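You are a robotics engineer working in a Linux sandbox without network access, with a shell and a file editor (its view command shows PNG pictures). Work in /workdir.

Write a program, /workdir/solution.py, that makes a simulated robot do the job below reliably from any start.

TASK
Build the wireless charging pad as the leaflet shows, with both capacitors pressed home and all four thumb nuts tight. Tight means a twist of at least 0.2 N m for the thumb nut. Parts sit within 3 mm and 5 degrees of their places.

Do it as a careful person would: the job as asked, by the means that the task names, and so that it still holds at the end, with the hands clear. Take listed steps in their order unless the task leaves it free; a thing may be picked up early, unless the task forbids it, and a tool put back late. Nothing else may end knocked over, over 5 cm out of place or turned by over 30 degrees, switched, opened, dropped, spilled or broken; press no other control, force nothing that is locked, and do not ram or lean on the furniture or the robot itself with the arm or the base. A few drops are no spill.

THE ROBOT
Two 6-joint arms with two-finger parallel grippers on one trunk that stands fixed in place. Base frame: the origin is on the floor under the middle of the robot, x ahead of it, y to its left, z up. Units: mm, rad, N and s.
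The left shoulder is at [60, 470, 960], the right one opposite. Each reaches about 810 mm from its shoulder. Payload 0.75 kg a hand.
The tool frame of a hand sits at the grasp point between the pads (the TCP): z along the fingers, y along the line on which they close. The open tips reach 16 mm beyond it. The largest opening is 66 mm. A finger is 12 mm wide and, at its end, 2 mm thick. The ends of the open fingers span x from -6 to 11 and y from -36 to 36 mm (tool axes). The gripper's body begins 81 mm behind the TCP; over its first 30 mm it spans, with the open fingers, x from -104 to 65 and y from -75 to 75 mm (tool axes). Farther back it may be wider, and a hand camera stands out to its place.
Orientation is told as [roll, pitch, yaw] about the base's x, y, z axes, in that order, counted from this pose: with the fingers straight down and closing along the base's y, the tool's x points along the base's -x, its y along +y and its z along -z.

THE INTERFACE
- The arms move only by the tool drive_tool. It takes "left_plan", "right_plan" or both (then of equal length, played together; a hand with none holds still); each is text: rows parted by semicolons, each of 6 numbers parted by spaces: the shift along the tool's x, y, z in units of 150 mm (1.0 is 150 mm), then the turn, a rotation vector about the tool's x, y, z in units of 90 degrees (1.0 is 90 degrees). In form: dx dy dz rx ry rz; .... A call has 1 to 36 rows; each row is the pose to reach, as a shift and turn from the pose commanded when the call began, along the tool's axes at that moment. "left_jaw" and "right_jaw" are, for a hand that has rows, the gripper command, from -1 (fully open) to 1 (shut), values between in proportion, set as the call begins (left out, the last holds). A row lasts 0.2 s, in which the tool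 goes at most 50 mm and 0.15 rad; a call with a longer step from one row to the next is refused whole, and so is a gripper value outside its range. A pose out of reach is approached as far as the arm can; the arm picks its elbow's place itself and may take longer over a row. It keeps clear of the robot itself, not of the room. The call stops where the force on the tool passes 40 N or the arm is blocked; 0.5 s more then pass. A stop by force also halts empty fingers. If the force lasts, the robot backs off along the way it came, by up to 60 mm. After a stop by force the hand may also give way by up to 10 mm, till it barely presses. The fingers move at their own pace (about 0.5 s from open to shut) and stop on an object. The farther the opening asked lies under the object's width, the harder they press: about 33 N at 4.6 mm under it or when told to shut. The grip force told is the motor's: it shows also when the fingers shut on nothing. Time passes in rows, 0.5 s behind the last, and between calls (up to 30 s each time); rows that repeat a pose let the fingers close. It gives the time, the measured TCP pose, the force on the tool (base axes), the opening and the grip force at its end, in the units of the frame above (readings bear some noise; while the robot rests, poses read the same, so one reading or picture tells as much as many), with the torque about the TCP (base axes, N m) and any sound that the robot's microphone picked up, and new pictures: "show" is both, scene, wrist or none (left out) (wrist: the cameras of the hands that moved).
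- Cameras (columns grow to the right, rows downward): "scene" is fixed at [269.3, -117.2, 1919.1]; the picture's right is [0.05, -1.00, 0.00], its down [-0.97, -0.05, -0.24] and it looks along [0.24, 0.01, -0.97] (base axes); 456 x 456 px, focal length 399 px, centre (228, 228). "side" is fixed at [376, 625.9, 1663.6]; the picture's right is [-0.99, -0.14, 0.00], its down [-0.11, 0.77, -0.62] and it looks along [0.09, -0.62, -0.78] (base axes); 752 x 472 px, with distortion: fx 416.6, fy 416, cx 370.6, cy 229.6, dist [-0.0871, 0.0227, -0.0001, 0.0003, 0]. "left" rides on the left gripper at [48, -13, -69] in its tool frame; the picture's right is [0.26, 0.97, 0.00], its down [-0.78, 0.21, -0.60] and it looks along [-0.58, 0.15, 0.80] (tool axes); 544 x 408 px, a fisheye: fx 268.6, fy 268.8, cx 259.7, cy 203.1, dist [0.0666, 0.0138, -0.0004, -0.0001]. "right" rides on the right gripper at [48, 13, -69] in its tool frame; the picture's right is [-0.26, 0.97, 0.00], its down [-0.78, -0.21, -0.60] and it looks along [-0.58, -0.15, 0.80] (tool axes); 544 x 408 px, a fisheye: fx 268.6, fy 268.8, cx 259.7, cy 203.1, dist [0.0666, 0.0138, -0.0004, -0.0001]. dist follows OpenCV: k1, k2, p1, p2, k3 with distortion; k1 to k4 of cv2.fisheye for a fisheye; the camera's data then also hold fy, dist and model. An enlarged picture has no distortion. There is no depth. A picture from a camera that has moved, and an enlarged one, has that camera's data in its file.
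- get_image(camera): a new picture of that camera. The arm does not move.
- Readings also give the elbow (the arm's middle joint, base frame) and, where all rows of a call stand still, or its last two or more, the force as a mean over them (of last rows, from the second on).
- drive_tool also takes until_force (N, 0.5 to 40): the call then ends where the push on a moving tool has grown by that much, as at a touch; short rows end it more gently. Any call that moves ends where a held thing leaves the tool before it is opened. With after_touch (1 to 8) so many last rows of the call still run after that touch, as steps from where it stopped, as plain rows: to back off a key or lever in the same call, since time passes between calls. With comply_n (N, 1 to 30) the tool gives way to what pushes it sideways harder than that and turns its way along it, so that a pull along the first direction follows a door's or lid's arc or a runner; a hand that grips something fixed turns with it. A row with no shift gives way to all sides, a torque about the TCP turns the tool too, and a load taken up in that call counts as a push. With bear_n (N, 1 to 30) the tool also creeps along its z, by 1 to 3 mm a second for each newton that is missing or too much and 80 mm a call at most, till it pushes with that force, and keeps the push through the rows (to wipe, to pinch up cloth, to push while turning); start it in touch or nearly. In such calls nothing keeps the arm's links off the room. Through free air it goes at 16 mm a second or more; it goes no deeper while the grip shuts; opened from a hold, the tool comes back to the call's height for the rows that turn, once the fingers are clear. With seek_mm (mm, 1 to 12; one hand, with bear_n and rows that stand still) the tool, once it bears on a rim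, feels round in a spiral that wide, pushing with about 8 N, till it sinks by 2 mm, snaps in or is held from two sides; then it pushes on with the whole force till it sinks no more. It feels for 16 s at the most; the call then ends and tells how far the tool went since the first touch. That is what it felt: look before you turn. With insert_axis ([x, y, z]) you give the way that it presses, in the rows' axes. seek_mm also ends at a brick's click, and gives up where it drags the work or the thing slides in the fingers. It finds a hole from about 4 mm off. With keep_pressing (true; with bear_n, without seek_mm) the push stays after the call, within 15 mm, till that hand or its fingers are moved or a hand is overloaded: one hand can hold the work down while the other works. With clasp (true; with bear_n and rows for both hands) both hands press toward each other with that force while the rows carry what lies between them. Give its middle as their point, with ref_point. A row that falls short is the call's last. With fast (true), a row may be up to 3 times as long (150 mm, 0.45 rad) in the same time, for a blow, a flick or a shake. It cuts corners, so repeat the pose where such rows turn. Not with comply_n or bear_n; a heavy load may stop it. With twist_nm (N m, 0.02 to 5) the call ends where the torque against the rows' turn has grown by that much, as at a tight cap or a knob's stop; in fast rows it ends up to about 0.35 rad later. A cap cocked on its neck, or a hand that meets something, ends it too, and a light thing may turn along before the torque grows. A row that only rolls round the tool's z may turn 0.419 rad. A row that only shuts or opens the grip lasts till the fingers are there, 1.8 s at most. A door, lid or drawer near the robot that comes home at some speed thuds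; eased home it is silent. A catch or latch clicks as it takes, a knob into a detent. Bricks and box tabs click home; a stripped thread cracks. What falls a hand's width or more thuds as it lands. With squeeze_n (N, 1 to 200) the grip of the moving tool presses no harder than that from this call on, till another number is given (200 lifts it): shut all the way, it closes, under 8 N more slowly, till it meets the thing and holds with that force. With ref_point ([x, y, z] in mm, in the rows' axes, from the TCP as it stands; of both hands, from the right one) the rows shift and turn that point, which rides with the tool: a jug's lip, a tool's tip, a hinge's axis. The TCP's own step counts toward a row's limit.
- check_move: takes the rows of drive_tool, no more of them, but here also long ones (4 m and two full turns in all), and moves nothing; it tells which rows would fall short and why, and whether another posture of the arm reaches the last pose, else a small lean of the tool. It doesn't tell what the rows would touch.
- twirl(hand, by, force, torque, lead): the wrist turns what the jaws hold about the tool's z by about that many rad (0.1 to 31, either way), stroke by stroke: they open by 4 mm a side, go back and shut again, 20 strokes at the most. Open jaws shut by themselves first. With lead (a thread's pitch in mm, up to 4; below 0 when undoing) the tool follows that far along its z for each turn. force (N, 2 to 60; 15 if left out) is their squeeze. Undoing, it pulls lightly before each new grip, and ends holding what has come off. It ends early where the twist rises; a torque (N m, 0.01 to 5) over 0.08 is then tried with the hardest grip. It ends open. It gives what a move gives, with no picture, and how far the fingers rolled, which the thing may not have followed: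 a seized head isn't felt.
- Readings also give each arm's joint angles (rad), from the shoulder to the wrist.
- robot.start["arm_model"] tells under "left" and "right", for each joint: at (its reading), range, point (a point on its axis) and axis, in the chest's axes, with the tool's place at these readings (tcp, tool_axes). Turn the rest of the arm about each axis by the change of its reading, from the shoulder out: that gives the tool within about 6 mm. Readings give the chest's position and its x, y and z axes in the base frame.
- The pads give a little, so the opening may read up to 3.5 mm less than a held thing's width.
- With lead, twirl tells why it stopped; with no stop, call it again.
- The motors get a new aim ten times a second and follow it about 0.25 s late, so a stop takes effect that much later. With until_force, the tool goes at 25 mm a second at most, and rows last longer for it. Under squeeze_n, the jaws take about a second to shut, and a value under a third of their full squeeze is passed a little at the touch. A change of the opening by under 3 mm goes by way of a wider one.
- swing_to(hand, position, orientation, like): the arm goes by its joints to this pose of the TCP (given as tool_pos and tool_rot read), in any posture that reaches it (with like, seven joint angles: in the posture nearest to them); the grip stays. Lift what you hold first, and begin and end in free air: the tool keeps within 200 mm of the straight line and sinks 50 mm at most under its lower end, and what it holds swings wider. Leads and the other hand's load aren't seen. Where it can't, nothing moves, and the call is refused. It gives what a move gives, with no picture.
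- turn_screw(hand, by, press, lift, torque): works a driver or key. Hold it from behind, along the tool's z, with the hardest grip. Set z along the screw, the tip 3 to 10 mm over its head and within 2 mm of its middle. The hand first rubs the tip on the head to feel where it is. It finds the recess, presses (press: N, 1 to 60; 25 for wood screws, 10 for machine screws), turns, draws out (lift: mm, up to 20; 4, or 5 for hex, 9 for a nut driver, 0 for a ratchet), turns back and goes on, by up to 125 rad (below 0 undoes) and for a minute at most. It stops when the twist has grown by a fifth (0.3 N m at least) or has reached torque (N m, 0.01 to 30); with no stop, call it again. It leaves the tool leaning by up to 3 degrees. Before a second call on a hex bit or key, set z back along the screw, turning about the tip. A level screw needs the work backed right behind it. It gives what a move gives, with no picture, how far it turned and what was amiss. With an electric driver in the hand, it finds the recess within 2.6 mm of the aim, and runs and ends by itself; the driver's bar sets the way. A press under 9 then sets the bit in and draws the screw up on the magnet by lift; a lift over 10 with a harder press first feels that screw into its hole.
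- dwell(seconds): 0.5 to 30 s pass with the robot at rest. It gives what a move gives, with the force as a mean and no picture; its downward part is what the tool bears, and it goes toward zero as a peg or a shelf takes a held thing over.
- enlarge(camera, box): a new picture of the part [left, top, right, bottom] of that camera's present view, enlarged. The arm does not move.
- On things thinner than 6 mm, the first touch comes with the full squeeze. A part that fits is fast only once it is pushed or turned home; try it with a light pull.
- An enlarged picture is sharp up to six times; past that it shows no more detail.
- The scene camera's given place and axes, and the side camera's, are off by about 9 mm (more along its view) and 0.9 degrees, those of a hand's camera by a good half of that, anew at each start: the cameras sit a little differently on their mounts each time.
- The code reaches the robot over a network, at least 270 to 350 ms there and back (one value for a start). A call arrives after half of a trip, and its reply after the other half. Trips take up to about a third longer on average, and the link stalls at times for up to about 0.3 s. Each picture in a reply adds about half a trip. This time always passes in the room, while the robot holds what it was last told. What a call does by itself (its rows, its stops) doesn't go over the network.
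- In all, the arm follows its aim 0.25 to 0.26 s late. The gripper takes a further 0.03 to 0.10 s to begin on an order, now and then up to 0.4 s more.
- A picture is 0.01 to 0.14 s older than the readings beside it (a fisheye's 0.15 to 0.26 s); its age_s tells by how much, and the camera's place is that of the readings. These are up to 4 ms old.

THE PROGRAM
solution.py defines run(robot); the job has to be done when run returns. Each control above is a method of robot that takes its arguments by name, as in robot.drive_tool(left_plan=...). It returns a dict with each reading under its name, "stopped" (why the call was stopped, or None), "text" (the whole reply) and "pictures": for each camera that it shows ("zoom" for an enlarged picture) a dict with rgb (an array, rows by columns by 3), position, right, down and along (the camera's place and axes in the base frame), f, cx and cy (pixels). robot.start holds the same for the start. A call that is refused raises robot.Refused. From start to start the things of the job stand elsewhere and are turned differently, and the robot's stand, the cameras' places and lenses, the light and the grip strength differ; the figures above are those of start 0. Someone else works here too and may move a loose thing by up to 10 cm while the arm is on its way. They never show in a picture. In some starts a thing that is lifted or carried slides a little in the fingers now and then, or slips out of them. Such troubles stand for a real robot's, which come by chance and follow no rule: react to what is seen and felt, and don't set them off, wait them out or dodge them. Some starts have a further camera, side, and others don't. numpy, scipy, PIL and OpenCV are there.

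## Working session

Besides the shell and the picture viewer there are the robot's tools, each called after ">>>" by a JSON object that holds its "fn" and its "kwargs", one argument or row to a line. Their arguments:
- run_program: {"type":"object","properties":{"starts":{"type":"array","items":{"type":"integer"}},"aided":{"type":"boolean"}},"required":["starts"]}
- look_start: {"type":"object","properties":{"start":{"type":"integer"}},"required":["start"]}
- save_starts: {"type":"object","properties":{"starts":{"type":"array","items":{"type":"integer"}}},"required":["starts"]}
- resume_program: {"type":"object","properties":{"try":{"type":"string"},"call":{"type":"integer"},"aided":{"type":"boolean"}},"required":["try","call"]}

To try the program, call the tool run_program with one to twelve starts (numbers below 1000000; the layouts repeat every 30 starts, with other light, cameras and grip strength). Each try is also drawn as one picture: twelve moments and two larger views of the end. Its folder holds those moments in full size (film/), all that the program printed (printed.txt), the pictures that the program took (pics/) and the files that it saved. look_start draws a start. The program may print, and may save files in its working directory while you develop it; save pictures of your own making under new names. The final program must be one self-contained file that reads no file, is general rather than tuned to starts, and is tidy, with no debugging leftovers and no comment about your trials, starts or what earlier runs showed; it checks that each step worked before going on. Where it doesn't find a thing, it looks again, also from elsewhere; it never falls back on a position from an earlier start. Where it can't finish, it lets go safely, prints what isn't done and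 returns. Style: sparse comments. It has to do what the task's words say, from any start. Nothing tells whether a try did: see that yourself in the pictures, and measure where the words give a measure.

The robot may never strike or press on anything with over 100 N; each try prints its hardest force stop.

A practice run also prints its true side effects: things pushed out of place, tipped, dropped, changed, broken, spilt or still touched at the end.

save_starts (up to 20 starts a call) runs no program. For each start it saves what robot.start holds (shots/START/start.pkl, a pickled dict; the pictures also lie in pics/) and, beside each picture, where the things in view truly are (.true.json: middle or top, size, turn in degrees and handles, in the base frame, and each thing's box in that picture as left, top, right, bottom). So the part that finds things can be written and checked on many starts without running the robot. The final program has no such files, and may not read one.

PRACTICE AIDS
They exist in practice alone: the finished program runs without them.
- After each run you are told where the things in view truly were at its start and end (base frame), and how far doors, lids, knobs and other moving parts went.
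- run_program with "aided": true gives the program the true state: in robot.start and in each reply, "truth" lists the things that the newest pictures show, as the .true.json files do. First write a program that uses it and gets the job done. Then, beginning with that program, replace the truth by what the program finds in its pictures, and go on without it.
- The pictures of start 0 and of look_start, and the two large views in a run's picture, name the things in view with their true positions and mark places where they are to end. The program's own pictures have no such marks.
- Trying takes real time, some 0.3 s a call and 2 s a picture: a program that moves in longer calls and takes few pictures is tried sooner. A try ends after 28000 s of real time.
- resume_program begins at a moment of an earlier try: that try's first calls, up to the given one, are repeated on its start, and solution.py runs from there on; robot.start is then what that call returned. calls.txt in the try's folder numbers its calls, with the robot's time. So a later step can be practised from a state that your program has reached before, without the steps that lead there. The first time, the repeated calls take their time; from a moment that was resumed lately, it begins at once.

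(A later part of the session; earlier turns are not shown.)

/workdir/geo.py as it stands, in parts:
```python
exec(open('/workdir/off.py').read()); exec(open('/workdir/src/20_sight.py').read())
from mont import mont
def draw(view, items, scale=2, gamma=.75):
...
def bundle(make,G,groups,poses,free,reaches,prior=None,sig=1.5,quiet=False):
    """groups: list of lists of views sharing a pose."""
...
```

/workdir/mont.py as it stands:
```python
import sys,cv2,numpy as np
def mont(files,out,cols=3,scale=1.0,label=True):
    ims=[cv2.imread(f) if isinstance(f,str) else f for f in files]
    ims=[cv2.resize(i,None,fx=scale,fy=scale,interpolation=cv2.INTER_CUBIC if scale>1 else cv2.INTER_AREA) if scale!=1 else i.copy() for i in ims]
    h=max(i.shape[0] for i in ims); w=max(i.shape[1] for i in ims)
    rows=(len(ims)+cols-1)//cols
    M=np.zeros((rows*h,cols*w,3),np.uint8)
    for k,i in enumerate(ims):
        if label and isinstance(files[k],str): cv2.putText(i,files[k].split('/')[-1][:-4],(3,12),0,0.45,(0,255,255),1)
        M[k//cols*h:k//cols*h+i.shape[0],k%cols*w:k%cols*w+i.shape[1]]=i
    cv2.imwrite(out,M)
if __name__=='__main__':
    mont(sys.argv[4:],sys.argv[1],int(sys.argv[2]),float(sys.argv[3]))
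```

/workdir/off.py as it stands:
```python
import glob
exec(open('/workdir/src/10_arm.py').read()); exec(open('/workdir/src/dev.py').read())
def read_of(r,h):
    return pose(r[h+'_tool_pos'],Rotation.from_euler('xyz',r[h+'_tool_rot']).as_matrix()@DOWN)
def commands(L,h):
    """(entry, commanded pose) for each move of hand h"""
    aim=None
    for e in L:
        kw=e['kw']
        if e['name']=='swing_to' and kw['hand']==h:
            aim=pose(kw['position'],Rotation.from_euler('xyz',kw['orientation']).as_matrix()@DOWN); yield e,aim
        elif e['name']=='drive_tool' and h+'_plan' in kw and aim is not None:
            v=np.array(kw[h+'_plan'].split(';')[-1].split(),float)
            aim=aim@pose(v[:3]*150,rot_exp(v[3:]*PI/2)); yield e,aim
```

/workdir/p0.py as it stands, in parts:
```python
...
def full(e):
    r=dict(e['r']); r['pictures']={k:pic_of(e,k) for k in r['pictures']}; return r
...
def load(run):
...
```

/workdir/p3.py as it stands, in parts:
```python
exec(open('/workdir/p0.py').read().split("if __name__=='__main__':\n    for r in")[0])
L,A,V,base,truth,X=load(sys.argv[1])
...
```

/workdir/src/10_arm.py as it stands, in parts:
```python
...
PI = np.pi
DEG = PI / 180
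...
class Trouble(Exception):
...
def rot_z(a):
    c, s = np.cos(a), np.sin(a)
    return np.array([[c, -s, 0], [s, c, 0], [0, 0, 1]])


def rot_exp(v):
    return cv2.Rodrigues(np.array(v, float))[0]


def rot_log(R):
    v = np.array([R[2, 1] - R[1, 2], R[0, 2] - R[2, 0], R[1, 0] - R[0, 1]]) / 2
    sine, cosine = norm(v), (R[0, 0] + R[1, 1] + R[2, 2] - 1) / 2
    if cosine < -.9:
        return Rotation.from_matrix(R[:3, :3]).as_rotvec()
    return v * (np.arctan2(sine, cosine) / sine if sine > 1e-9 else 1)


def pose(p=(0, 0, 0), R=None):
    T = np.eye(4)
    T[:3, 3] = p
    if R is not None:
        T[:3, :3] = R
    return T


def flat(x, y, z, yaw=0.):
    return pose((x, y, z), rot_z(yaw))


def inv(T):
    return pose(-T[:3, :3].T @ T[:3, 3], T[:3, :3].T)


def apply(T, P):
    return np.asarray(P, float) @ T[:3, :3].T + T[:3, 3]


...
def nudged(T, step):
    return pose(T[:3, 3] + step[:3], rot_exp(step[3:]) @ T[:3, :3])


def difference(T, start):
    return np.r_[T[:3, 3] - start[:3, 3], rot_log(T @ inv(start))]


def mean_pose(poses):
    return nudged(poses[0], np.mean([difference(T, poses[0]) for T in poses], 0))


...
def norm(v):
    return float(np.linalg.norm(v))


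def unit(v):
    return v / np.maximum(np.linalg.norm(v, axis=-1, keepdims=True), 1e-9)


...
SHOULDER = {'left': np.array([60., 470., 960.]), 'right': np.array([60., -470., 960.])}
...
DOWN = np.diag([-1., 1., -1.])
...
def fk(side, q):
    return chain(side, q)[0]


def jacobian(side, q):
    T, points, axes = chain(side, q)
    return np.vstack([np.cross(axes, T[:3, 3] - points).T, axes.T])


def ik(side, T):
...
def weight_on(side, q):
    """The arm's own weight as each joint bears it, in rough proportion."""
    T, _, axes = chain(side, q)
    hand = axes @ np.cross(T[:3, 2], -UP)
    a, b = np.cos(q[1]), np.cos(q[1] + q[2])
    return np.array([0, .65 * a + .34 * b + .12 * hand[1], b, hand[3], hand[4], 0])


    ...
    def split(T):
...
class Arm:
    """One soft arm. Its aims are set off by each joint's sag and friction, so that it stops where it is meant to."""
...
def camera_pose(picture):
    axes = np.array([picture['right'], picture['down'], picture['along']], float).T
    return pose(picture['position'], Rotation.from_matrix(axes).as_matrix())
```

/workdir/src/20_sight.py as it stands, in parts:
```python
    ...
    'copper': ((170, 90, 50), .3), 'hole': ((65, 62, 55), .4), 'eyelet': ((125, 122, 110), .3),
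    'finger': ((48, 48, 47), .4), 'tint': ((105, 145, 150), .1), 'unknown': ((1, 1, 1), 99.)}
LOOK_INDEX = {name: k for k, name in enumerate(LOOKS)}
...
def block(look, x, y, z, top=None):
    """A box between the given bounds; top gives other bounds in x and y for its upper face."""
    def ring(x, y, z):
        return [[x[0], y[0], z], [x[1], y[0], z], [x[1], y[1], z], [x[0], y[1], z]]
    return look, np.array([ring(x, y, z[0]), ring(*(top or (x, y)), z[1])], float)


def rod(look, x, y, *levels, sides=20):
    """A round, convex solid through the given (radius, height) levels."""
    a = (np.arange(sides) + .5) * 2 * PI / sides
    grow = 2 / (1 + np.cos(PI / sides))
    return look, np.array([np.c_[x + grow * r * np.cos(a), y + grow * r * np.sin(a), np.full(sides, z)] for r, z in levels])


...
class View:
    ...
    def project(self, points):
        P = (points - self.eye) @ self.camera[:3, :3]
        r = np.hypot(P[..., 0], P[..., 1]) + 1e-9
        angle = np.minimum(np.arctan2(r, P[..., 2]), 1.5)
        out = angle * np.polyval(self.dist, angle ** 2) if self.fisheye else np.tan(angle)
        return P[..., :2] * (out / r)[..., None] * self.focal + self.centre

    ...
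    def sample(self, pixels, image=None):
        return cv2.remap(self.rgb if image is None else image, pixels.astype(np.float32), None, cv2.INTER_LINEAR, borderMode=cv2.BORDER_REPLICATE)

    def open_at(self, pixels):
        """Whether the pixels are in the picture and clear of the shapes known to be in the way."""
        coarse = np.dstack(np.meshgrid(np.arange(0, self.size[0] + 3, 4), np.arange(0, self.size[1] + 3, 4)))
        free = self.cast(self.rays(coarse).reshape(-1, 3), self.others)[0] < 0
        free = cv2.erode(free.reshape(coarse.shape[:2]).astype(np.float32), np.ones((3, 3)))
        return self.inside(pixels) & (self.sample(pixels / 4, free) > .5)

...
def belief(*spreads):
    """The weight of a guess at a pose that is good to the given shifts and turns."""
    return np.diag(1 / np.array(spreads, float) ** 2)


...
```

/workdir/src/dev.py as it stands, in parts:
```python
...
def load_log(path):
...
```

>>> {"fn": "run_program", "kwargs": {
  "starts": [2,3,14]
}}

```text
start 2: the program ran to its end; ended at 170 s after 72 calls; force stops 0; side effects: none; picture: runs/012_start2/film.png
truly, at the start (base frame, mm): pad base middle [500.0, 40.0, 774.0], turned -90.0 degrees; ferrite bar middle [586.0, 156.0, 746.0], turned -173.0 degrees; ferrite bar middle [611.0, 467.0, 746.0], turned -129.0 degrees; ferrite bar middle [352.0, 491.0, 746.0], turned 31.0 degrees; ferrite bar middle [448.0, 374.0, 751.0], turned -50.0 degrees; ferrite bar middle [699.0, 371.0, 746.0], turned 100.0 degrees; ferrite bar middle [307.0, 428.0, 746.0], turned 115.0 degrees; copper coil middle [531.0, 260.0, 757.0], turned -90.0 degrees; clear cover middle [541.0, -225.0, 770.0], turned -90.0 degrees; spacer middle [571.0, -403.0, 760.0], turned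 76.0 degrees; spacer middle [601.0, -107.0, 765.0], turned 134.0 degrees; spacer middle [355.0, 102.0, 760.0], turned 174.0 degrees; spacer middle [494.0, -368.0, 760.0], turned -3.0 degrees; film capacitor middle [360.0, 354.0, 763.0], turned -44.0 degrees; film capacitor middle [525.0, 514.0, 758.0], turned -32.0 degrees; thumb nut middle [320.0, -15.0, 747.0], turned -109.0 degrees
truly, at the end (base frame, mm): pad base middle [500.0, 40.0, 774.0], turned -90.0 degrees; ferrite bar middle [586.0, 156.0, 746.0], turned -173.0 degrees; ferrite bar middle [611.0, 467.0, 746.0], turned -129.0 degrees; ferrite bar middle [352.0, 491.0, 746.0], turned 31.0 degrees; ferrite bar middle [448.0, 374.0, 751.0], turned -50.0 degrees; ferrite bar middle [699.0, 371.0, 746.0], turned 100.0 degrees; ferrite bar middle [307.0, 428.0, 746.0], turned 115.0 degrees; copper coil middle [531.0, 260.0, 757.0], turned -90.0 degrees; clear cover middle [541.0, -225.0, 770.0], turned -90.0 degrees; spacer middle [571.0, -403.0, 760.0], turned 76.0 degrees; spacer middle [601.0, -107.0, 765.0], turned 134.0 degrees; spacer middle [355.0, 102.0, 760.0], turned 174.0 degrees; spacer middle [494.0, -368.0, 760.0], turned -3.0 degrees; film capacitor middle [360.0, 354.0, 763.0], turned -44.0 degrees; film capacitor middle [525.0, 514.0, 758.0], turned -32.0 degrees; thumb nut middle [320.0, -15.0, 747.0], turned -109.0 degrees

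start 3: the program ran to its end; ended at 171 s after 72 calls; force stops 0; side effects: none; picture: runs/012_start3/film.png
truly, at the start (base frame, mm): pad base middle [446.0, -54.0, 774.0], turned -93.0 degrees; ferrite bar middle [280.0, 403.0, 746.0], turned -79.0 degrees; ferrite bar middle [394.0, 302.0, 751.0], turned -5.0 degrees; ferrite bar middle [623.0, 181.0, 746.0], turned 0.0 degrees; ferrite bar middle [511.0, 381.0, 746.0], turned 162.0 degrees; ferrite bar middle [280.0, -123.0, 746.0], turned 88.0 degrees; ferrite bar middle [325.0, 251.0, 751.0], turned -153.0 degrees; copper coil middle [481.0, 160.0, 757.0], turned -90.0 degrees; clear cover middle [491.0, -325.0, 770.0], turned -90.0 degrees; spacer middle [441.0, -444.0, 765.0], turned -134.0 degrees; spacer middle [309.0, -261.0, 765.0], turned -72.0 degrees; spacer middle [349.0, -256.0, 765.0], turned 2.0 degrees; spacer middle [564.0, -206.0, 765.0], turned 76.0 degrees; film capacitor middle [346.0, 407.0, 758.0], turned 77.0 degrees; film capacitor middle [653.0, 273.0, 758.0], turned 53.0 degrees; thumb nut middle [265.0, -491.0, 747.0], turned -5.0 degrees
truly, at the end (base frame, mm): pad base middle [446.0, -54.0, 774.0], turned -93.0 degrees; ferrite bar middle [280.0, 403.0, 746.0], turned -79.0 degrees; ferrite bar middle [394.0, 302.0, 751.0], turned -5.0 degrees; ferrite bar middle [623.0, 181.0, 746.0], turned 0.0 degrees; ferrite bar middle [511.0, 381.0, 746.0], turned 162.0 degrees; ferrite bar middle [280.0, -123.0, 746.0], turned 88.0 degrees; ferrite bar middle [325.0, 251.0, 751.0], turned -153.0 degrees; copper coil middle [481.0, 160.0, 757.0], turned -90.0 degrees; clear cover middle [491.0, -325.0, 770.0], turned -90.0 degrees; spacer middle [441.0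, -444.0, 765.0], turned -134.0 degrees; spacer middle [309.0, -261.0, 765.0], turned -72.0 degrees; spacer middle [349.0, -256.0, 765.0], turned 2.0 degrees; spacer middle [564.0, -206.0, 765.0], turned 76.0 degrees; film capacitor middle [346.0, 407.0, 758.0], turned 77.0 degrees; film capacitor middle [653.0, 273.0, 758.0], turned 53.0 degrees; thumb nut middle [265.0, -491.0, 747.0], turned -5.0 degrees

start 14: the program ran to its end; ended at 175 s after 72 calls; force stops 0; side effects: none; picture: runs/012_start14/film.png
truly, at the start (base frame, mm): pad base middle [500.0, 90.0, 774.0], turned -90.0 degrees; ferrite bar middle [336.0, 150.0, 746.0], turned -1.0 degrees; ferrite bar middle [348.0, 330.0, 751.0], turned 74.0 degrees; ferrite bar middle [293.0, 255.0, 746.0], turned -77.0 degrees; ferrite bar middle [432.0, 557.0, 746.0], turned -64.0 degrees; ferrite bar middle [297.0, 490.0, 746.0], turned 68.0 degrees; ferrite bar middle [380.0, 250.0, 751.0], turned 0.0 degrees; copper coil middle [531.0, 310.0, 757.0], turned -90.0 degrees; clear cover middle [541.0, -175.0, 770.0], turned -90.0 degrees; spacer middle [652.0, -108.0, 760.0], turned -179.0 degrees; spacer middle [295.0, -358.0, 760.0], turned -43.0 degrees; spacer middle [426.0, -255.0, 765.0], turned 5.0 degrees; spacer middle [307.0, -126.0, 760.0], turned -90.0 degrees; film capacitor middle [704.0, 347.0, 758.0], turned -97.0 degrees; film capacitor middle [434.0, 454.0, 763.0], turned -103.0 degrees; thumb nut middle [346.0, 66.0, 747.0], turned 88.0 degrees
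truly, at the end (base frame, mm): pad base middle [500.0, 90.0, 774.0], turned -90.0 degrees; ferrite bar middle [336.0, 150.0, 746.0], turned -1.0 degrees; ferrite bar middle [348.0, 330.0, 751.0], turned 74.0 degrees; ferrite bar middle [293.0, 255.0, 746.0], turned -77.0 degrees; ferrite bar middle [432.0, 557.0, 746.0], turned -64.0 degrees; ferrite bar middle [297.0, 490.0, 746.0], turned 68.0 degrees; ferrite bar middle [380.0, 250.0, 751.0], turned 0.0 degrees; copper coil middle [531.0, 310.0, 757.0], turned -90.0 degrees; clear cover middle [541.0, -175.0, 770.0], turned -90.0 degrees; spacer middle [652.0, -108.0, 760.0], turned -179.0 degrees; spacer middle [295.0, -358.0, 760.0], turned -43.0 degrees; spacer middle [426.0, -255.0, 765.0], turned 5.0 degrees; spacer middle [307.0, -126.0, 760.0], turned -90.0 degrees; film capacitor middle [704.0, 347.0, 758.0], turned -97.0 degrees; film capacitor middle [434.0, 454.0, 763.0], turned -103.0 degrees; thumb nut middle [346.0, 66.0, 747.0], turned 88.0 degrees
```

```bash
cd /workdir && cat > q1.py <<'E'
exec(open('geo.py').read())
np.set_printoptions(precision=1)
D={}
for s in (2,3,14):
  L=load_log(f'runs/012_start{s}/log.pkl')
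  for h in SHOULDER:
    E=[(e,aim) for e,aim in commands(L,h) if h in e['r']['pictures']]
    M=mean_pose([inv(read_of(e['r'],h))@camera_pose(e['r']['pictures'][h]) for e,_ in E])
    D[s,h]=[(e['tag'],ik(h,aim),ik(h,camera_pose(e['r']['pictures'][h])@inv(M)),np.array(e['r'][h+'_joint angles'])[[0,1,3,4,5,6]]) for e,aim in E]
if __name__=='__main__':
  R=D[2,'left']
  for k in list(range(1,29))+list(range(57,70)):
    t,c,q,J=R[k]; _,pc,pq,_=R[k-1]
    print(t,'%.2f'%q[2],'dc',(c-pc)*1e3,' dq',(q-pq)*1e3,' c-q',(c-q)*1e3)
E
python3 q1.py
```

```text
wait 1.26 dc [0. 0. 0. 0. 0. 0.]  dq [ 0.8  0.6 -1.6  0.1 -0.   0.4]  c-q [  4.3 -11.2 -11.8   1.4  -6.8   7.1]
step 1.24 dc [-28.6 -30.8 -18.3  -2.4  26.9 -29.8]  dq [-23.3 -10.4 -18.5   1.1  24.  -21.8]  c-q [ -1.  -31.6 -11.6  -2.1  -4.   -0.8]
wait 1.24 dc [0. 0. 0. 0. 0. 0.]  dq [ 0.1 -1.4 -0.9 -0.3 -0.4 -0.2]  c-q [ -1.2 -30.2 -10.6  -1.9  -3.6  -0.7]
step 1.27 dc [ 27.7  30.7  31.7  -0.  -23.3  28.9]  dq [ 25.3   4.   27.1  -0.6 -31.1  25.3]  c-q [ 1.3 -3.6 -6.  -1.3  4.2  3. ]
step 1.26 dc [ -7.4   0.7 -16.6  -0.    2.9  -3.8]  dq [-2.   4.  -3.2  2.2  6.4 -0.4]  c-q [ -4.1  -6.9 -19.4  -3.4   0.7  -0.5]
step 1.25 dc [ 12.1   6.3 -14.4  -2.4   7.9   8.5]  dq [  6.2   6.9 -17.   -6.    9.8   9.2]  c-q [  1.8  -7.5 -16.7   0.1  -1.2  -1.2]
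wait 1.25 dc [0. 0. 0. 0. 0. 0.]  dq [ 0.4  0.8 -2.  -0.2  0.1  0.3]  c-q [  1.4  -8.3 -14.7   0.3  -1.3  -1.5]
step 1.25 dc [-14.    3.3  22.5   4.8 -12.7 -15.2]  dq [ -8.7   3.7   6.7   5.1 -11.3  -9.9]  c-q [-3.9 -8.8  1.1  0.  -2.7 -6.8]
step 1.26 dc [ 12.3 -34.2   7.6  -4.8   2.7   8.7]  dq [  3.2 -10.4  11.    0.4  -0.1   0.1]  c-q [  5.2 -32.5  -2.3  -5.1   0.2   1.8]
step 1.29 dc [-17.2 -14.5  23.4  -0.  -10.6 -13.6]  dq [ -9.1 -14.9  23.6   0.2  -8.7 -13.3]  c-q [ -2.8 -32.   -2.5  -5.4  -1.8   1.6]
wait 1.29 dc [0. 0. 0. 0. 0. 0.]  dq [-0.2 -1.1  1.2 -0.1 -0.  -0.1]  c-q [ -2.7 -30.9  -3.8  -5.3  -1.8   1.7]
step 1.27 dc [ 16.5  36.2 -31.   -0.    7.6  17.7]  dq [ 11.2  12.5 -15.6  -5.8   1.9  15.4]  c-q [  2.6  -7.2 -19.2   0.5   3.9   4. ]
step 1.26 dc [-11.9   6.5 -13.2   4.8   6.6 -13.1]  dq [ -4.1   7.6 -15.    2.4  13.5  -4.5]  c-q [ -5.2  -8.3 -17.4   2.9  -3.   -4.6]
go 0.85 dc [  10.4  221.6 -412.6    0.   187.2 -658.9]  dq [   1.9  220.1 -406.7    1.5  179.7 -661.2]  c-q [  3.4  -6.9 -23.2   1.4   4.5  -2.3]
wait 0.85 dc [0. 0. 0. 0. 0. 0.]  dq [ 0.2  0.6 -1.6  0.1  0.3 -0.1]  c-q [  3.2  -7.5 -21.6   1.3   4.2  -2.2]
step 0.83 dc [-14.4 -28.9  -3.6  -2.4   6.4  -6. ]  dq [ -8.   -0.3 -15.9   1.1   7.5  -8.4]  c-q [ -3.2 -36.   -9.2  -2.2   3.1   0.2]
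wait 0.83 dc [0. 0. 0. 0. 0. 0.]  dq [ 0.1 -1.5  1.1 -0.1 -2.1  0.1]  c-q [ -3.3 -34.5 -10.3  -2.1   5.2   0.1]
step 0.85 dc [ 13.   34.7  14.8  -2.4 -10.5  14.2]  dq [ 4.   6.9 12.9 -1.7 -9.3  3.5]  c-q [ 5.7 -6.7 -8.4 -2.8  4.  10.8]
step 0.84 dc [  2.4   1.  -21.6   2.4   7.6   2.4]  dq [  3.6   4.2 -10.3   1.1   9.2  13.3]  c-q [  4.4  -9.9 -19.8  -1.5   2.4  -0.2]
step 0.89 dc [  9.1 -57.8  69.9  -0.  -24.7   9.1]  dq [ 10.9 -30.   53.9  -0.4 -20.6   1.8]  c-q [  2.6 -37.6  -3.7  -1.1  -1.7   7.1]
wait 0.89 dc [0. 0. 0. 0. 0. 0.]  dq [ 0.1 -1.3  1.3 -0.2 -0.1  0.1]  c-q [  2.5 -36.4  -5.1  -0.9  -1.6   7.1]
step 0.85 dc [-18.1  55.5 -65.5  -0.   22.6 -19.3]  dq [-14.   25.8 -45.7   0.3  19.3 -12.4]  c-q [ -1.5  -6.7 -24.8  -1.2   1.7   0.2]
step 0.83 dc [ 7.3 -0.5 -6.7 -0.   7.1  8.5]  dq [  0.7   3.6 -15.    0.    9.9   1.3]  c-q [  5.1 -10.8 -16.5  -1.2  -1.    7.4]
step 0.86 dc [  0.5 -31.8  39.    0.  -20.1   0.5]  dq [  1.2  -4.1  24.6   0.1 -20.1   2.9]  c-q [  4.4 -38.5  -2.1  -1.3  -1.1   5. ]
wait 0.86 dc [0. 0. 0. 0. 0. 0.]  dq [ 0.3 -1.4  1.7 -0.2 -0.3  0.1]  c-q [  4.1 -37.1  -3.8  -1.1  -0.8   4.9]
step 0.86 dc [-9.6 -4.5 -7.5 -0.   7.4 -6. ]  dq [-0.2 -2.4 -0.1 -1.7  8.2 -0.2]  c-q [ -5.3 -39.2 -11.2   0.6  -1.6  -0.9]
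step 0.84 dc [  5.1  32.  -25.    2.4  10.4   0.9]  dq [  0.    0.7 -15.5   4.9   5.8  -0. ]  c-q [ -0.2  -7.9 -20.7  -1.9   3.    0. ]
go 0.80 dc [   4.8   57.1  -36.6   -4.8 -479.4  189.5]  dq [   0.6   61.5  -41.2   -3.3 -471.3  183.2]  c-q [  4.  -12.4 -16.1  -3.4  -5.    6.3]
wait 0.22 dc [0. 0. 0. 0. 0. 0.]  dq [  0.2  -1.4  14.9  -0.2 -14.1  -0.7]  c-q [  0.7  -6.  -37.    0.3  21.1  -4.5]
step 0.20 dc [-17.3  17.8 -44.3  -0.   26.5 -13.1]  dq [-15.   -9.4 -25.    0.3  22.5 -17.3]  c-q [ -1.7  21.1 -56.3  -0.   25.1  -0.3]
wait 0.16 dc [0. 0. 0. 0. 0. 0.]  dq [ -0.5 -24.1 -38.9  -0.   25.4   0.4]  c-q [ -1.1  45.2 -17.4   0.   -0.3  -0.7]
step 0.22 dc [ 21.2   4.3  18.7   0.  -10.1  22.4]  dq [ 16.9  21.1  59.1  -0.4 -36.4  14. ]  c-q [  3.2  28.3 -57.8   0.4  26.    7.8]
step 0.24 dc [ -3.2 -33.1  72.2   0.  -39.    1. ]  dq [  0.1  23.3  22.6   0.2 -15.    4.7]  c-q [ -0.  -28.1  -8.2   0.2   2.1   4.1]
step 0.37 dc [ -5.3 -93.2 124.7   0.  -57.1  -5.9]  dq [ -1.2 -84.4 128.2   1.  -61.   -0.5]  c-q [ -4.2 -36.9 -11.7  -0.8   5.9  -1.3]
wait 0.37 dc [0. 0. 0. 0. 0. 0.]  dq [-0.5 -2.   2.7 -0.1 -0.7 -0.2]  c-q [ -3.7 -34.9 -14.4  -0.7   6.6  -1. ]
step 0.22 dc [  -3.2   95.6 -152.9    0.    70.    -8. ]  dq [  -3.5   70.3 -147.5   -0.2   76.    -3.9]  c-q [ -3.3  -9.5 -19.8  -0.5   0.6  -5.1]
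step 0.25 dc [ 10.5 -32.   30.3  -0.  -11.3   6.9]  dq [  4.4  -8.3  25.7  -1.7 -17.6   0.8]  c-q [  2.8 -33.2 -15.3   1.2   6.9   0.9]
step 0.26 dc [-13.6 -11.2  20.5   2.4  -7.3 -10. ]  dq [-9.1 -5.  10.4  3.1 -0.4 -6.8]  c-q [ -1.7 -39.3  -5.2   0.6   0.   -2.3]
wait 0.26 dc [0. 0. 0. 0. 0. 0.]  dq [-0.  -1.3  1.3 -0.2 -0.1 -0. ]  c-q [ -1.7 -38.   -6.5   0.8   0.1  -2.3]
step 0.20 dc [ 13.2  51.5 -67.1  -4.8  26.4  14.4]  dq [  7.6   5.6 -58.6  -3.3  27.5   7.4]  c-q [  3.9   7.9 -15.   -0.8  -0.9   4.7]
step 0.26 dc [  1.   -8.   31.1   4.8 -10.1  -3.8]  dq [  1.3  16.7  55.5  -0.1 -35.8   1.4]  c-q [  3.6 -16.8 -39.3   4.1  24.8  -0.6]
```

```bash
cd /workdir && cat > q2.py <<'E'
exec(open('q1.py').read().split("if __name__=='__main__':\n  R")[0])
np.set_printoptions(precision=2)
for key,R in D.items():
    d=np.array([J-q for t,c,q,J in R if q[2]>.6]); print(key,'J-q std',d.std(0)*1e3,'mean',d.mean(0)*1e3)
# residual of a play model, per posture
for key,R in D.items():
    res=[];cart=[]
    for g in range(4):
        S=[k for k in range(14*g+2,14*g+14) if R[k][0]=='step']
        x=np.array([R[k][1]-R[k][2] for k in S]); w=np.array([np.sign(R[k][2]-R[k-1][2])*(np.abs(R[k][2]-R[k-1][2])>.003) for k in S])
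        r=np.full(x.shape,np.nan)
        for j in range(6):
            for s in (-1,1):
                m=w[:,j]==s
                if m.sum()>1: r[m,j]=(x[m,j]-x[m,j].mean())*np.sqrt(m.sum()/(m.sum()-1))
        res.append(r)
    res=np.vstack(res); print(key,'std',np.nanstd(res,0)*1e3)
    allr=res if key==(2,'left') else np.vstack([allr,res])
print(np.ma.corrcoef(np.ma.masked_invalid(allr).T).filled(0))
E
python3 q2.py
```

```text
(2, 'left') J-q std [ 14.54   1.98   3.14   7.39   1.49 499.2 ] mean [ 700.77 1374.29  197.29   -1.01    0.23 -154.15]
(2, 'right') J-q std [0.71 0.84 1.21 0.83 0.85 0.93] mean [  -0.2  1375.56  194.17    0.3     2.01   -1.1 ]
(3, 'left') J-q std [  9.79   1.4    2.68   4.49   1.63 680.15] mean [ 701.91 1374.89  196.11   -0.      0.64 -514.01]
(3, 'right') J-q std [0.69 0.96 1.48 0.65 0.94 0.82] mean [   0.11 1374.41  196.49   -0.29    0.58   -0.79]
(14, 'left') J-q std [ 14.19   1.     1.42   5.59   0.96 627.6 ] mean [ 700.64 1374.5   196.5     2.06    0.86  658.39]
(14, 'right') J-q std [0.62 0.9  1.5  0.53 0.94 0.68] mean [   0.26 1374.9   195.25    0.04    1.51   -0.59]
(2, 'left') std [1.36 1.68 4.   2.44 4.2  3.47]
(2, 'right') std [1.17 2.2  3.79 3.06 3.56 2.73]
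(3, 'left') std [1.62 2.11 3.51 2.3  3.3  2.01]
(3, 'right') std [2.07 1.81 3.51 2.89 4.07 3.63]
(14, 'left') std [1.09 1.98 4.3  1.57 3.49 2.72]
(14, 'right') std [1.15 2.11 4.41 3.93 3.92 4.25]
[[ 1.    0.05 -0.01 -0.42  0.05  0.59]
 [ 0.05  1.   -0.81  0.02  0.65  0.13]
 [-0.01 -0.81  1.    0.04 -0.74 -0.09]
 [-0.42  0.02  0.04  1.   -0.17 -0.7 ]
 [ 0.05  0.65 -0.74 -0.17  1.    0.12]
 [ 0.59  0.13 -0.09 -0.7   0.12  1.  ]]
```

```bash
cd /workdir && cat > q3.py <<'E'
exec(open('q1.py').read().split("if __name__=='__main__':\n  R")[0])
np.set_printoptions(precision=2)
W=[]
im=np.full((600,1800,3),255,np.uint8)
for j in range(6):
    ox,oy=(j%3)*600+300,(j//3)*300+150; cv2.line(im,(ox-280,oy),(ox+280,oy),(200,200,200)); cv2.line(im,(ox,oy-140),(ox,oy+140),(200,200,200))
    for m in (-20,-10,10,20): cv2.line(im,(ox-280,oy+m*6),(ox+280,oy+m*6),(235,235,235))
    for (s,h),R in D.items():
        for k in range(2,56):
            if R[k][0]!='step': continue
            t,c,q,_=R[k]; dq=(q-R[k-1][2])[j]*1e3; y=((c-q)+Arm.SAG*weight_on(h,q))[j]*1e3
            cv2.circle(im,(int(ox+np.clip(dq,-45,45)*6),int(oy-y*6)),2,{2:(255,0,0),3:(0,160,0),14:(0,0,255)}[s],-1)
cv2.imwrite('v/a.png',im)
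E
python3 q3.py
```

```text
(no output)
```

View /workdir/v/a.png

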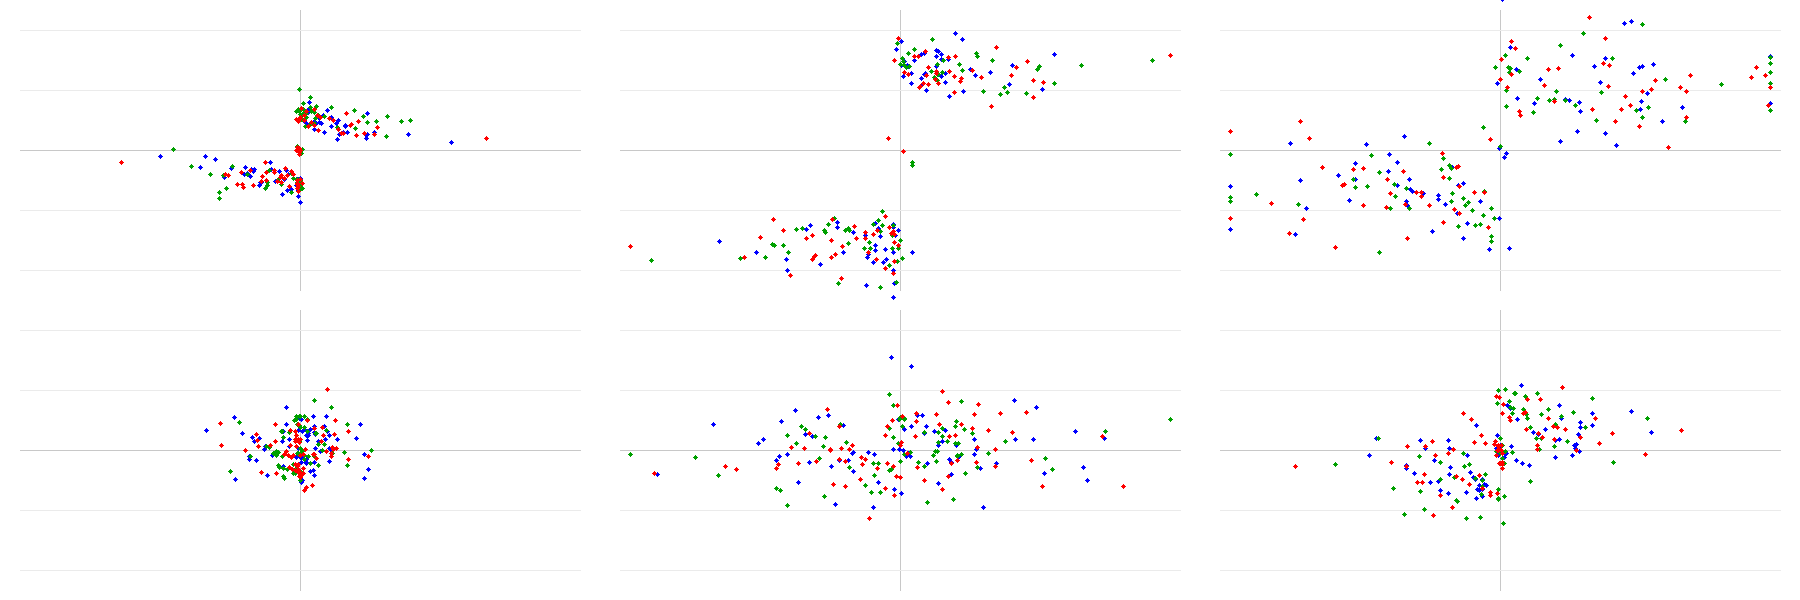

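```bash
cd /workdir && cat > q4.py <<'E'
exec(open('q1.py').read().split("if __name__=='__main__':\n  R")[0])
np.set_printoptions(precision=2)
def score(f,name):
    X=[[] for j in range(6)]
    for (s,h),R in D.items():
        for k in range(2,56):
            if R[k][0]!='step': continue
            t,c,q,_=R[k]; c2=ik(h,f(fk(h,c),fk(h,R[k-1][1]),fk(h,R[k-1][2]))); dq=q-R[k-1][2]; y=(c-q)+Arm.SAG*weight_on(h,q)
            for j in range(6):
                if abs(dq[j])>.002: X[j].append([y[j],np.sign(dq[j]),1,(c-c2)[j]])
    out=[];co=[]
    for x in X:
        x=np.array(x); b=np.linalg.lstsq(x[:,1:],x[:,0],rcond=None)[0]; out.append((x[:,0]-x[:,1:]@b).std()*1e3); co.append(b[2])
    print(name,np.array(out),np.array(co))
rd=lambda v,s:np.round(v/s)*s if s else v
score(lambda T,P,M:T,'none')
for ps in (0,1.,2.):
  for rs in (0,.005,.01,DEG,DEG/2):
    if not ps and not rs: continue
    score(lambda T,P,M:pose(rd(T[:3,3],ps),Rotation.from_euler('xyz',rd(Rotation.from_matrix(T[:3,:3]@DOWN).as_euler('xyz'),rs)).as_matrix()@DOWN),f'abs {ps} {rs:.4f}')
for s in (.01,.005,1/127,1/255):
    def f(T,P,M):
        d=inv(P)@T; return P@pose(rd(d[:3,3],150*s),rot_exp(rd(rot_log(d),s*PI/2)))
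    score(f,f'rel {s:.4f}')
E
python3 q4.py
```

```text
none [1.51 3.88 4.56 2.94 3.98 3.62] [ 0.  0. -0. -0.  0.  0.]
abs 0 0.0050 [1.51 3.86 4.54 2.93 3.95 3.57] [-0.15  0.4   0.17 -0.14  0.17 -0.3 ]
abs 0 0.0100 [1.51 3.8  4.49 2.93 3.89 3.59] [-0.03 -0.32 -0.16  0.06 -0.15  0.12]
abs 0 0.0175 [1.51 3.64 4.48 2.94 3.8  3.6 ] [-0.02  0.38  0.11  0.01  0.13  0.07]
abs 0 0.0087 [1.5  3.88 4.56 2.85 3.96 3.6 ] [ 0.26  0.01 -0.01  0.27 -0.08  0.11]
abs 1.0 0.0000 [1.51 3.88 4.56 2.89 3.98 3.6 ] [-0.23 -0.03  0.05  2.01 -0.01 -0.43]
abs 1.0 0.0050 [1.51 3.88 4.55 2.94 3.95 3.56] [-0.21  0.15  0.1  -0.09  0.14 -0.34]
abs 1.0 0.0100 [1.51 3.81 4.51 2.93 3.9  3.6 ] [-0.09 -0.28 -0.12  0.07 -0.14  0.1 ]
abs 1.0 0.0175 [1.51 3.68 4.49 2.94 3.81 3.6 ] [-0.04  0.32  0.1   0.02  0.12  0.06]
abs 1.0 0.0087 [1.51 3.88 4.56 2.84 3.96 3.6 ] [ 0.1   0.    0.    0.29 -0.08  0.09]
abs 2.0 0.0000 [1.51 3.88 4.56 2.94 3.97 3.62] [ 0.04  0.01 -0.03  0.26 -0.08  0.  ]
abs 2.0 0.0050 [1.51 3.88 4.56 2.93 3.97 3.59] [ 0.    0.07  0.01 -0.1   0.06 -0.18]
abs 2.0 0.0100 [1.51 3.85 4.51 2.93 3.9  3.59] [ 0.01 -0.15 -0.1   0.06 -0.13  0.12]
abs 2.0 0.0175 [1.51 3.71 4.52 2.94 3.82 3.6 ] [-0.01  0.26  0.07  0.02  0.12  0.07]
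abs 2.0 0.0087 [1.51 3.88 4.56 2.85 3.96 3.6 ] [ 0.11  0.01 -0.02  0.27 -0.08  0.09]
rel 0.0100 [1.51 3.85 4.53 2.94 3.95 3.57] [ 0.09  0.14 -0.07  0.03 -0.06  0.14]
rel 0.0050 [1.51 3.87 4.56 2.91 3.97 3.61] [ 0.08 -0.15 -0.02  0.16 -0.03 -0.05]
rel 0.0079 [1.51 3.88 4.55 2.94 3.97 3.6 ] [ 0.08  0.07  0.07 -0.03 -0.01  0.08]
rel 0.0039 [1.51 3.86 4.55 2.94 3.98 3.61] [-0.14  0.37 -0.12  0.07 -0.01 -0.1 ]
```

```bash
cd /workdir && cat >> q4.py <<'E'
print()
def lag(a,b):
    def f(T,P,M):
        d=difference(T,P); return nudged(T,-np.r_[a(d[:3]),b(d[3:])])
    return f
z=lambda v:0*v
score(lag(lambda v:unit(v),z),'unit pos'); score(lag(z,lambda v:.005*unit(v)),'unit rot'); score(lag(lambda v:.1*v,z),'lin pos'); score(lag(z,lambda v:.1*v),'lin rot');score(lag(lambda v:.1*v,lambda v:.1*v),'lin both')
# serial correlation of the scatter, and correlation between the arms
r={}
for (s,h),R in D.items():
    rows=[]
    for k in range(2,56):
        if R[k][0]!='step': continue
        t,c,q,_=R[k]; dq=q-R[k-1][2]; y=(c-q)+Arm.SAG*weight_on(h,q)-np.sign(dq)*Arm.PLAY; y[np.abs(dq)<.002]=np.nan; rows.append(y)
    r[s,h]=np.array(rows)-np.nanmean(rows,0)
cc=lambda a,b:np.nanmean(a*b,0)/np.nanstd(a,0)/np.nanstd(b,0)
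a=np.vstack([v[1:] for v in r.values()]); b=np.vstack([v[:-1] for v in r.values()]); print('serial',cc(a,b))
print('arms',cc(np.vstack([r[s,'left'] for s in (2,3,14)]),np.vstack([r[s,'right'] for s in (2,3,14)])))
print('starts',cc(np.vstack([r[2,h] for h in SHOULDER]),np.vstack([r[3,h] for h in SHOULDER])))
C=[]
for (s,h),R in D.items():
    S=[R[k] for k in range(2,56) if R[k][0]=='step']
    for y,(t,c,q,_) in zip(r[s,h],S):
        if np.isfinite(y[[0,1,2,4]]).all(): C.append(np.kron(np.eye(2),rot_z(-q[0]))@jacobian(h,q)@np.nan_to_num(y))
print(len(C),'cartesian radial,tang,z',np.std(C,0)*[1,1,1,1e3,1e3,1e3])
E
python3 q4.py | tail -10
```

```text
unit pos [1.49 3.73 4.56 2.87 3.96 3.61] [-0.59  0.94 -0.06  1.42 -0.23  0.06]
unit rot [1.5  3.7  4.29 2.92 3.72 3.59] [0.37 0.49 0.24 0.12 0.18 0.15]
lin pos [1.47 3.78 4.51 2.78 3.92 3.59] [-0.51  0.58 -0.3   1.89 -0.28  0.47]
lin rot [1.48 3.58 4.27 2.94 3.78 3.57] [4.24 1.88 0.76 0.4  0.5  1.57]
lin both [1.48 3.63 4.49 2.65 3.76 3.54] [-0.46  0.75  0.38  3.14  1.18  0.84]
serial [ 0.   -0.07  0.17 -0.06  0.04  0.34]
arms [-0.14  0.18 -0.08 -0.21 -0.08 -0.14]
starts [-0.51 -0.08  0.02 -0.03 -0.09 -0.37]
82 cartesian radial,tang,z [0.7  0.84 2.49 1.75 4.47 2.46]
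```

```bash
cd /workdir
cat > s1.py <<'E'
exec(open('/workdir/p0.py').read().split("if __name__=='__main__':\n    for r in")[0])
def ortho(V,x0,x1,y0,y1,z,res=1.):
    X,Y=np.meshgrid(np.arange(x1,x0,-res),np.arange(y1,y0,-res),indexing='ij'); P=np.dstack([X,Y,np.full(X.shape,z)])
    best=np.zeros(X.shape); out=np.zeros(X.shape+(3,))
    for v in V:
        px=v.project(P); d=P-v.eye; r=np.linalg.norm(d,axis=2); s=v.open_at(px)*(-d[...,2]/r)**4/r
        b=s>best; out[b]=v.sample(px)[b]; best=np.maximum(best,s)
    return out
NOM={0:(600,-60),6:(600,40),9:(500,-60),11:(500,-60),13:(600,40),15:(500,90),16:(500,90),22:(550,40),24:(500,-10),25:(550,90),26:(600,90),28:(600,90)}
if __name__=='__main__':
  ims=[]
  for s in (0,15,24,22):
    L,A,V,base,truth,X=load(f'010_start{s}'); nx,ny=apply(X,(*NOM[s],740))[:2]
    im=ortho([v for v in V if v.tag=='survey'],nx-260,nx+330,ny-640,ny+640,745.,1.3)[:,:,::-1].astype(np.uint8).copy()
    for x in range(-200,330,100): r=int((330-x)/1.3); cv2.line(im,(0,r),(im.shape[1],r),(0,255,255),1); cv2.putText(im,str(x),(2,r-2),0,.45,(0,0,255),1)
    for y in range(-600,640,200): c=int((640-y)/1.3); cv2.line(im,(c,0),(c,im.shape[0]),(0,255,255),1); cv2.putText(im,str(y),(c+2,12),0,.45,(0,0,255),1)
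    ims.append(im)
  mont(ims,'v/a.png',2,1)
E
python3 s1.py
```

```text
(no output)
```

View /workdir/v/a.png

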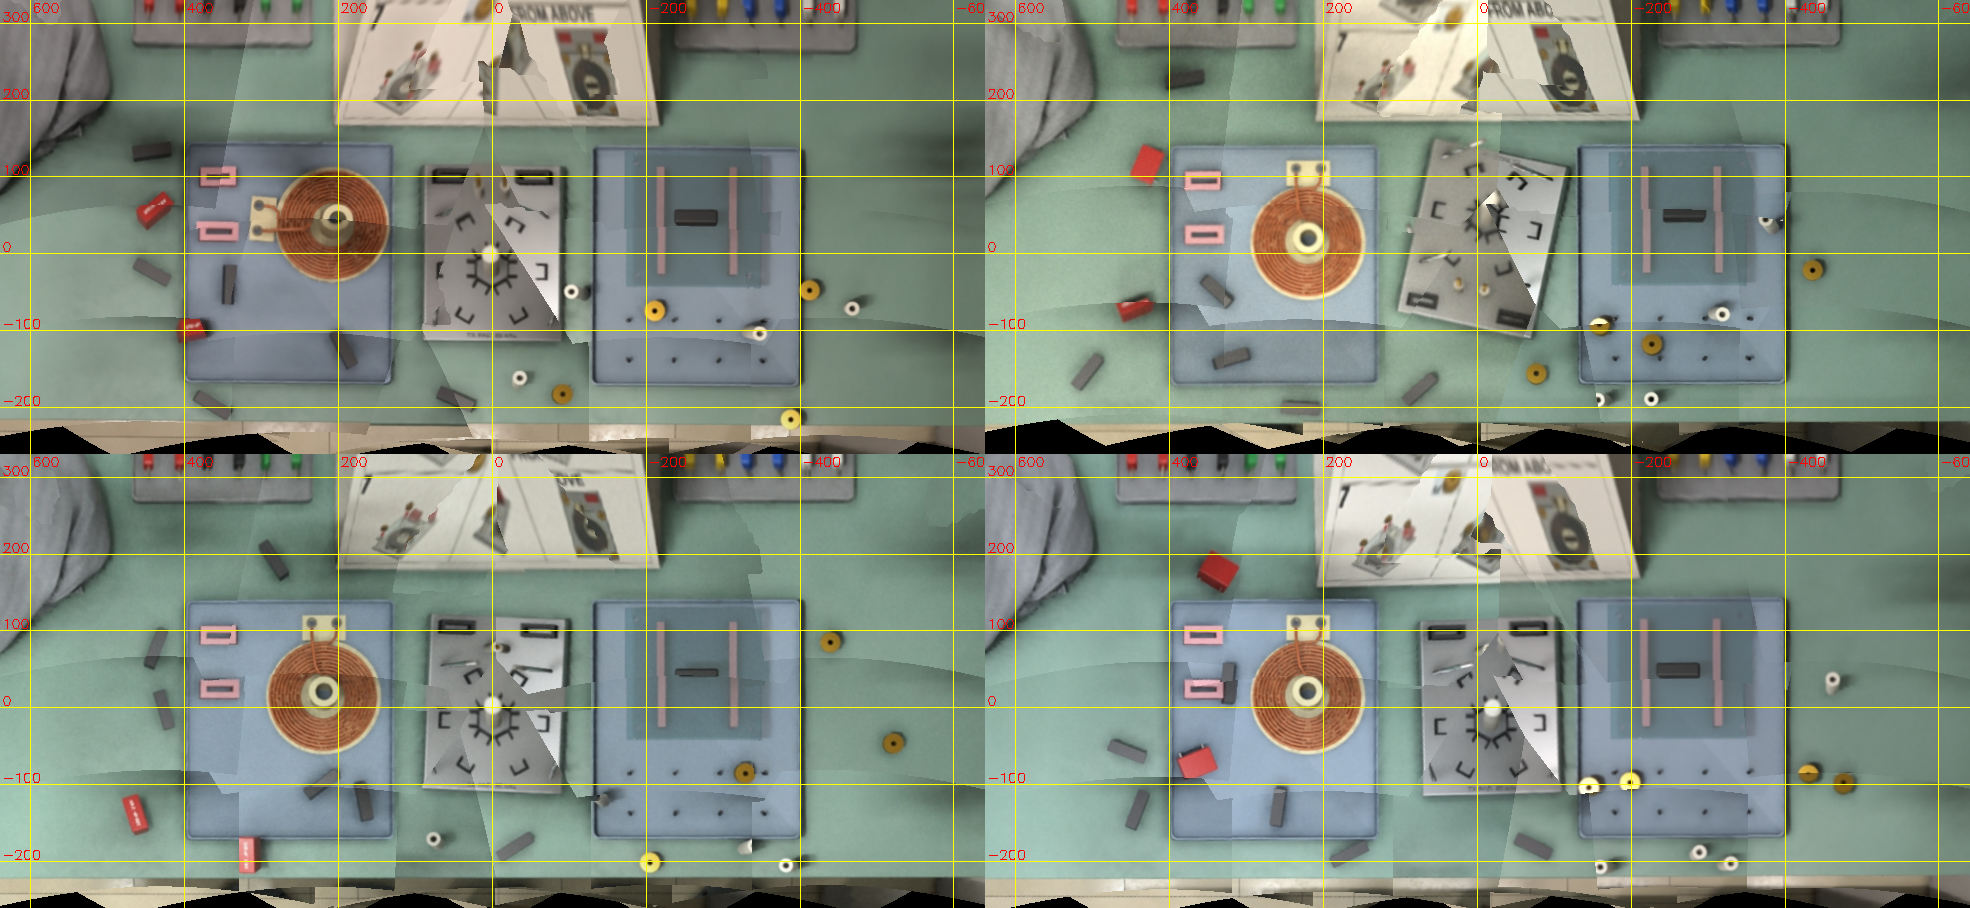

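```bash
cd /workdir && python3 - <<'E'
s=open('src/20_sight.py').read()
s=s.replace("'tint': ((105, 145, 150), .1),","'tint': ((105, 145, 150), .1), 'tray': ((125, 148, 180), .3),\n    'mat': ((122, 160, 142), .2), 'pink': ((220, 168, 172), .3),")
open('src/20_sight.py','w').write(s)
E
cat > s2.py <<'E'
exec(open('/workdir/s1.py').read().split("if __name__=='__main__':\n  ims")[0])
def station(G):
    S=[block('mat',(G['edge'],160),(-600,600),(-1,0))]
    for y0,y1 in ((G['y0'],G['y1']),(-G['y1'],-G['y0'])):
        x0,x1,w,h=G['x0'],G['x1'],G['w'],G['h']
        S+=[block('tray',(x0+1,x1-1),(y0+1,y1-1),(0,5)),block('tray',(x0,x0+w),(y0,y1),(0,h)),block('tray',(x1-w,x1),(y0,y1),(0,h)),block('tray',(x0,x1),(y0,y0+w),(0,h)),block('tray',(x0,x1),(y1-w,y1),(0,h))]
    for x in (G['fx0'],G['fx1']): S.append(block('pink',(x-G['fw'],x+G['fw']),(G['fy']-G['fl'],G['fy']+G['fl']),(5,G['fh'])))
    for y in (G['ry0'],G['ry1']): S.append(block('pink',(G['rx0'],G['rx1']),(y-G['rw'],y+G['rw']),(5,G['rh'])))
    for x in (G['px0'],G['px1']):
        for k in range(4): S.append(rod('black',x,G['py']-k*G['pd'],(G['pr'],5),(G['pr'],G['ph']),sides=8))
    return S
G=dict(edge=-220,x0=-169,x1=141,y0=131,y1=399,w=4,h=9,fx0=26,fx1=97,fw=12,fy=357,fl=25,fh=12,ry0=-218,ry1=-312,rx0=-28,rx1=110,rw=4,rh=19,px0=-87,px1=-139,py=-178,pd=58,pr=2.5,ph=12)
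groups,poses=[],[]
for s in (0,15,24,22,6,28):
    L,A,V,base,truth,X=load(f'010_start{s}'); groups.append([v for v in V if v.tag=='survey']); poses.append(X@flat(*NOM[s],740))
P0=list(poses)
G,poses,outs=bundle(station,G,groups,poses,[k for k in G if k!='edge' or 1],[7,5,4,3,2.5,2],belief(1,1,1,.003,.003,.01),sig=4)
for T,T0 in zip(poses,P0): print(difference(T,T0)*[1,1,1,57,57,57])
ims=[draw(groups[2][k],[(outs[2][k],poses[2])],1.7) for k in (2,8)]; mont(ims,'v/a.png',2,1)
E
time python3 s2.py
```

```text
sup 0.60 edge=-220.03(1.42) x0=-169.85(0.42) x1=139.77(0.43) y0=130.61(0.16) y1=399.97(0.15) w=2.12(0.20) h=11.56(0.26) fx0=25.32(0.44) fx1=95.57(0.44) fw=11.67(0.10) fy=357.17(0.17) fl=24.76(0.13) fh=13.06(0.30) ry0=-220.29(0.18) ry1=-310.47(0.18) rx0=-26.05(0.55) rx1=108.98(0.57) rw=4.61(0.10) rh=18.81(0.39) px0=-84.37(0.46) px1=-136.69(0.50) py=-178.56(0.38) pd=57.99(0.21) pr=2.42(0.15) ph=12.84(0.93)
[-0.06  0.59 -1.35  0.    0.06 -0.03]
[ 0.16  0.06 -1.07  0.03 -0.01  0.22]
[-0.86 -0.21 -1.25  0.01  0.06  0.46]
[-0.2   0.32 -1.01 -0.06  0.04 -0.26]
[ 0.91  0.24 -0.42 -0.17  0.04  0.33]
[ 0.14  0.27 -1.46  0.04  0.04 -0.1 ]
real	0m12.526s
user	0m21.833s
sys	0m0.527s
```

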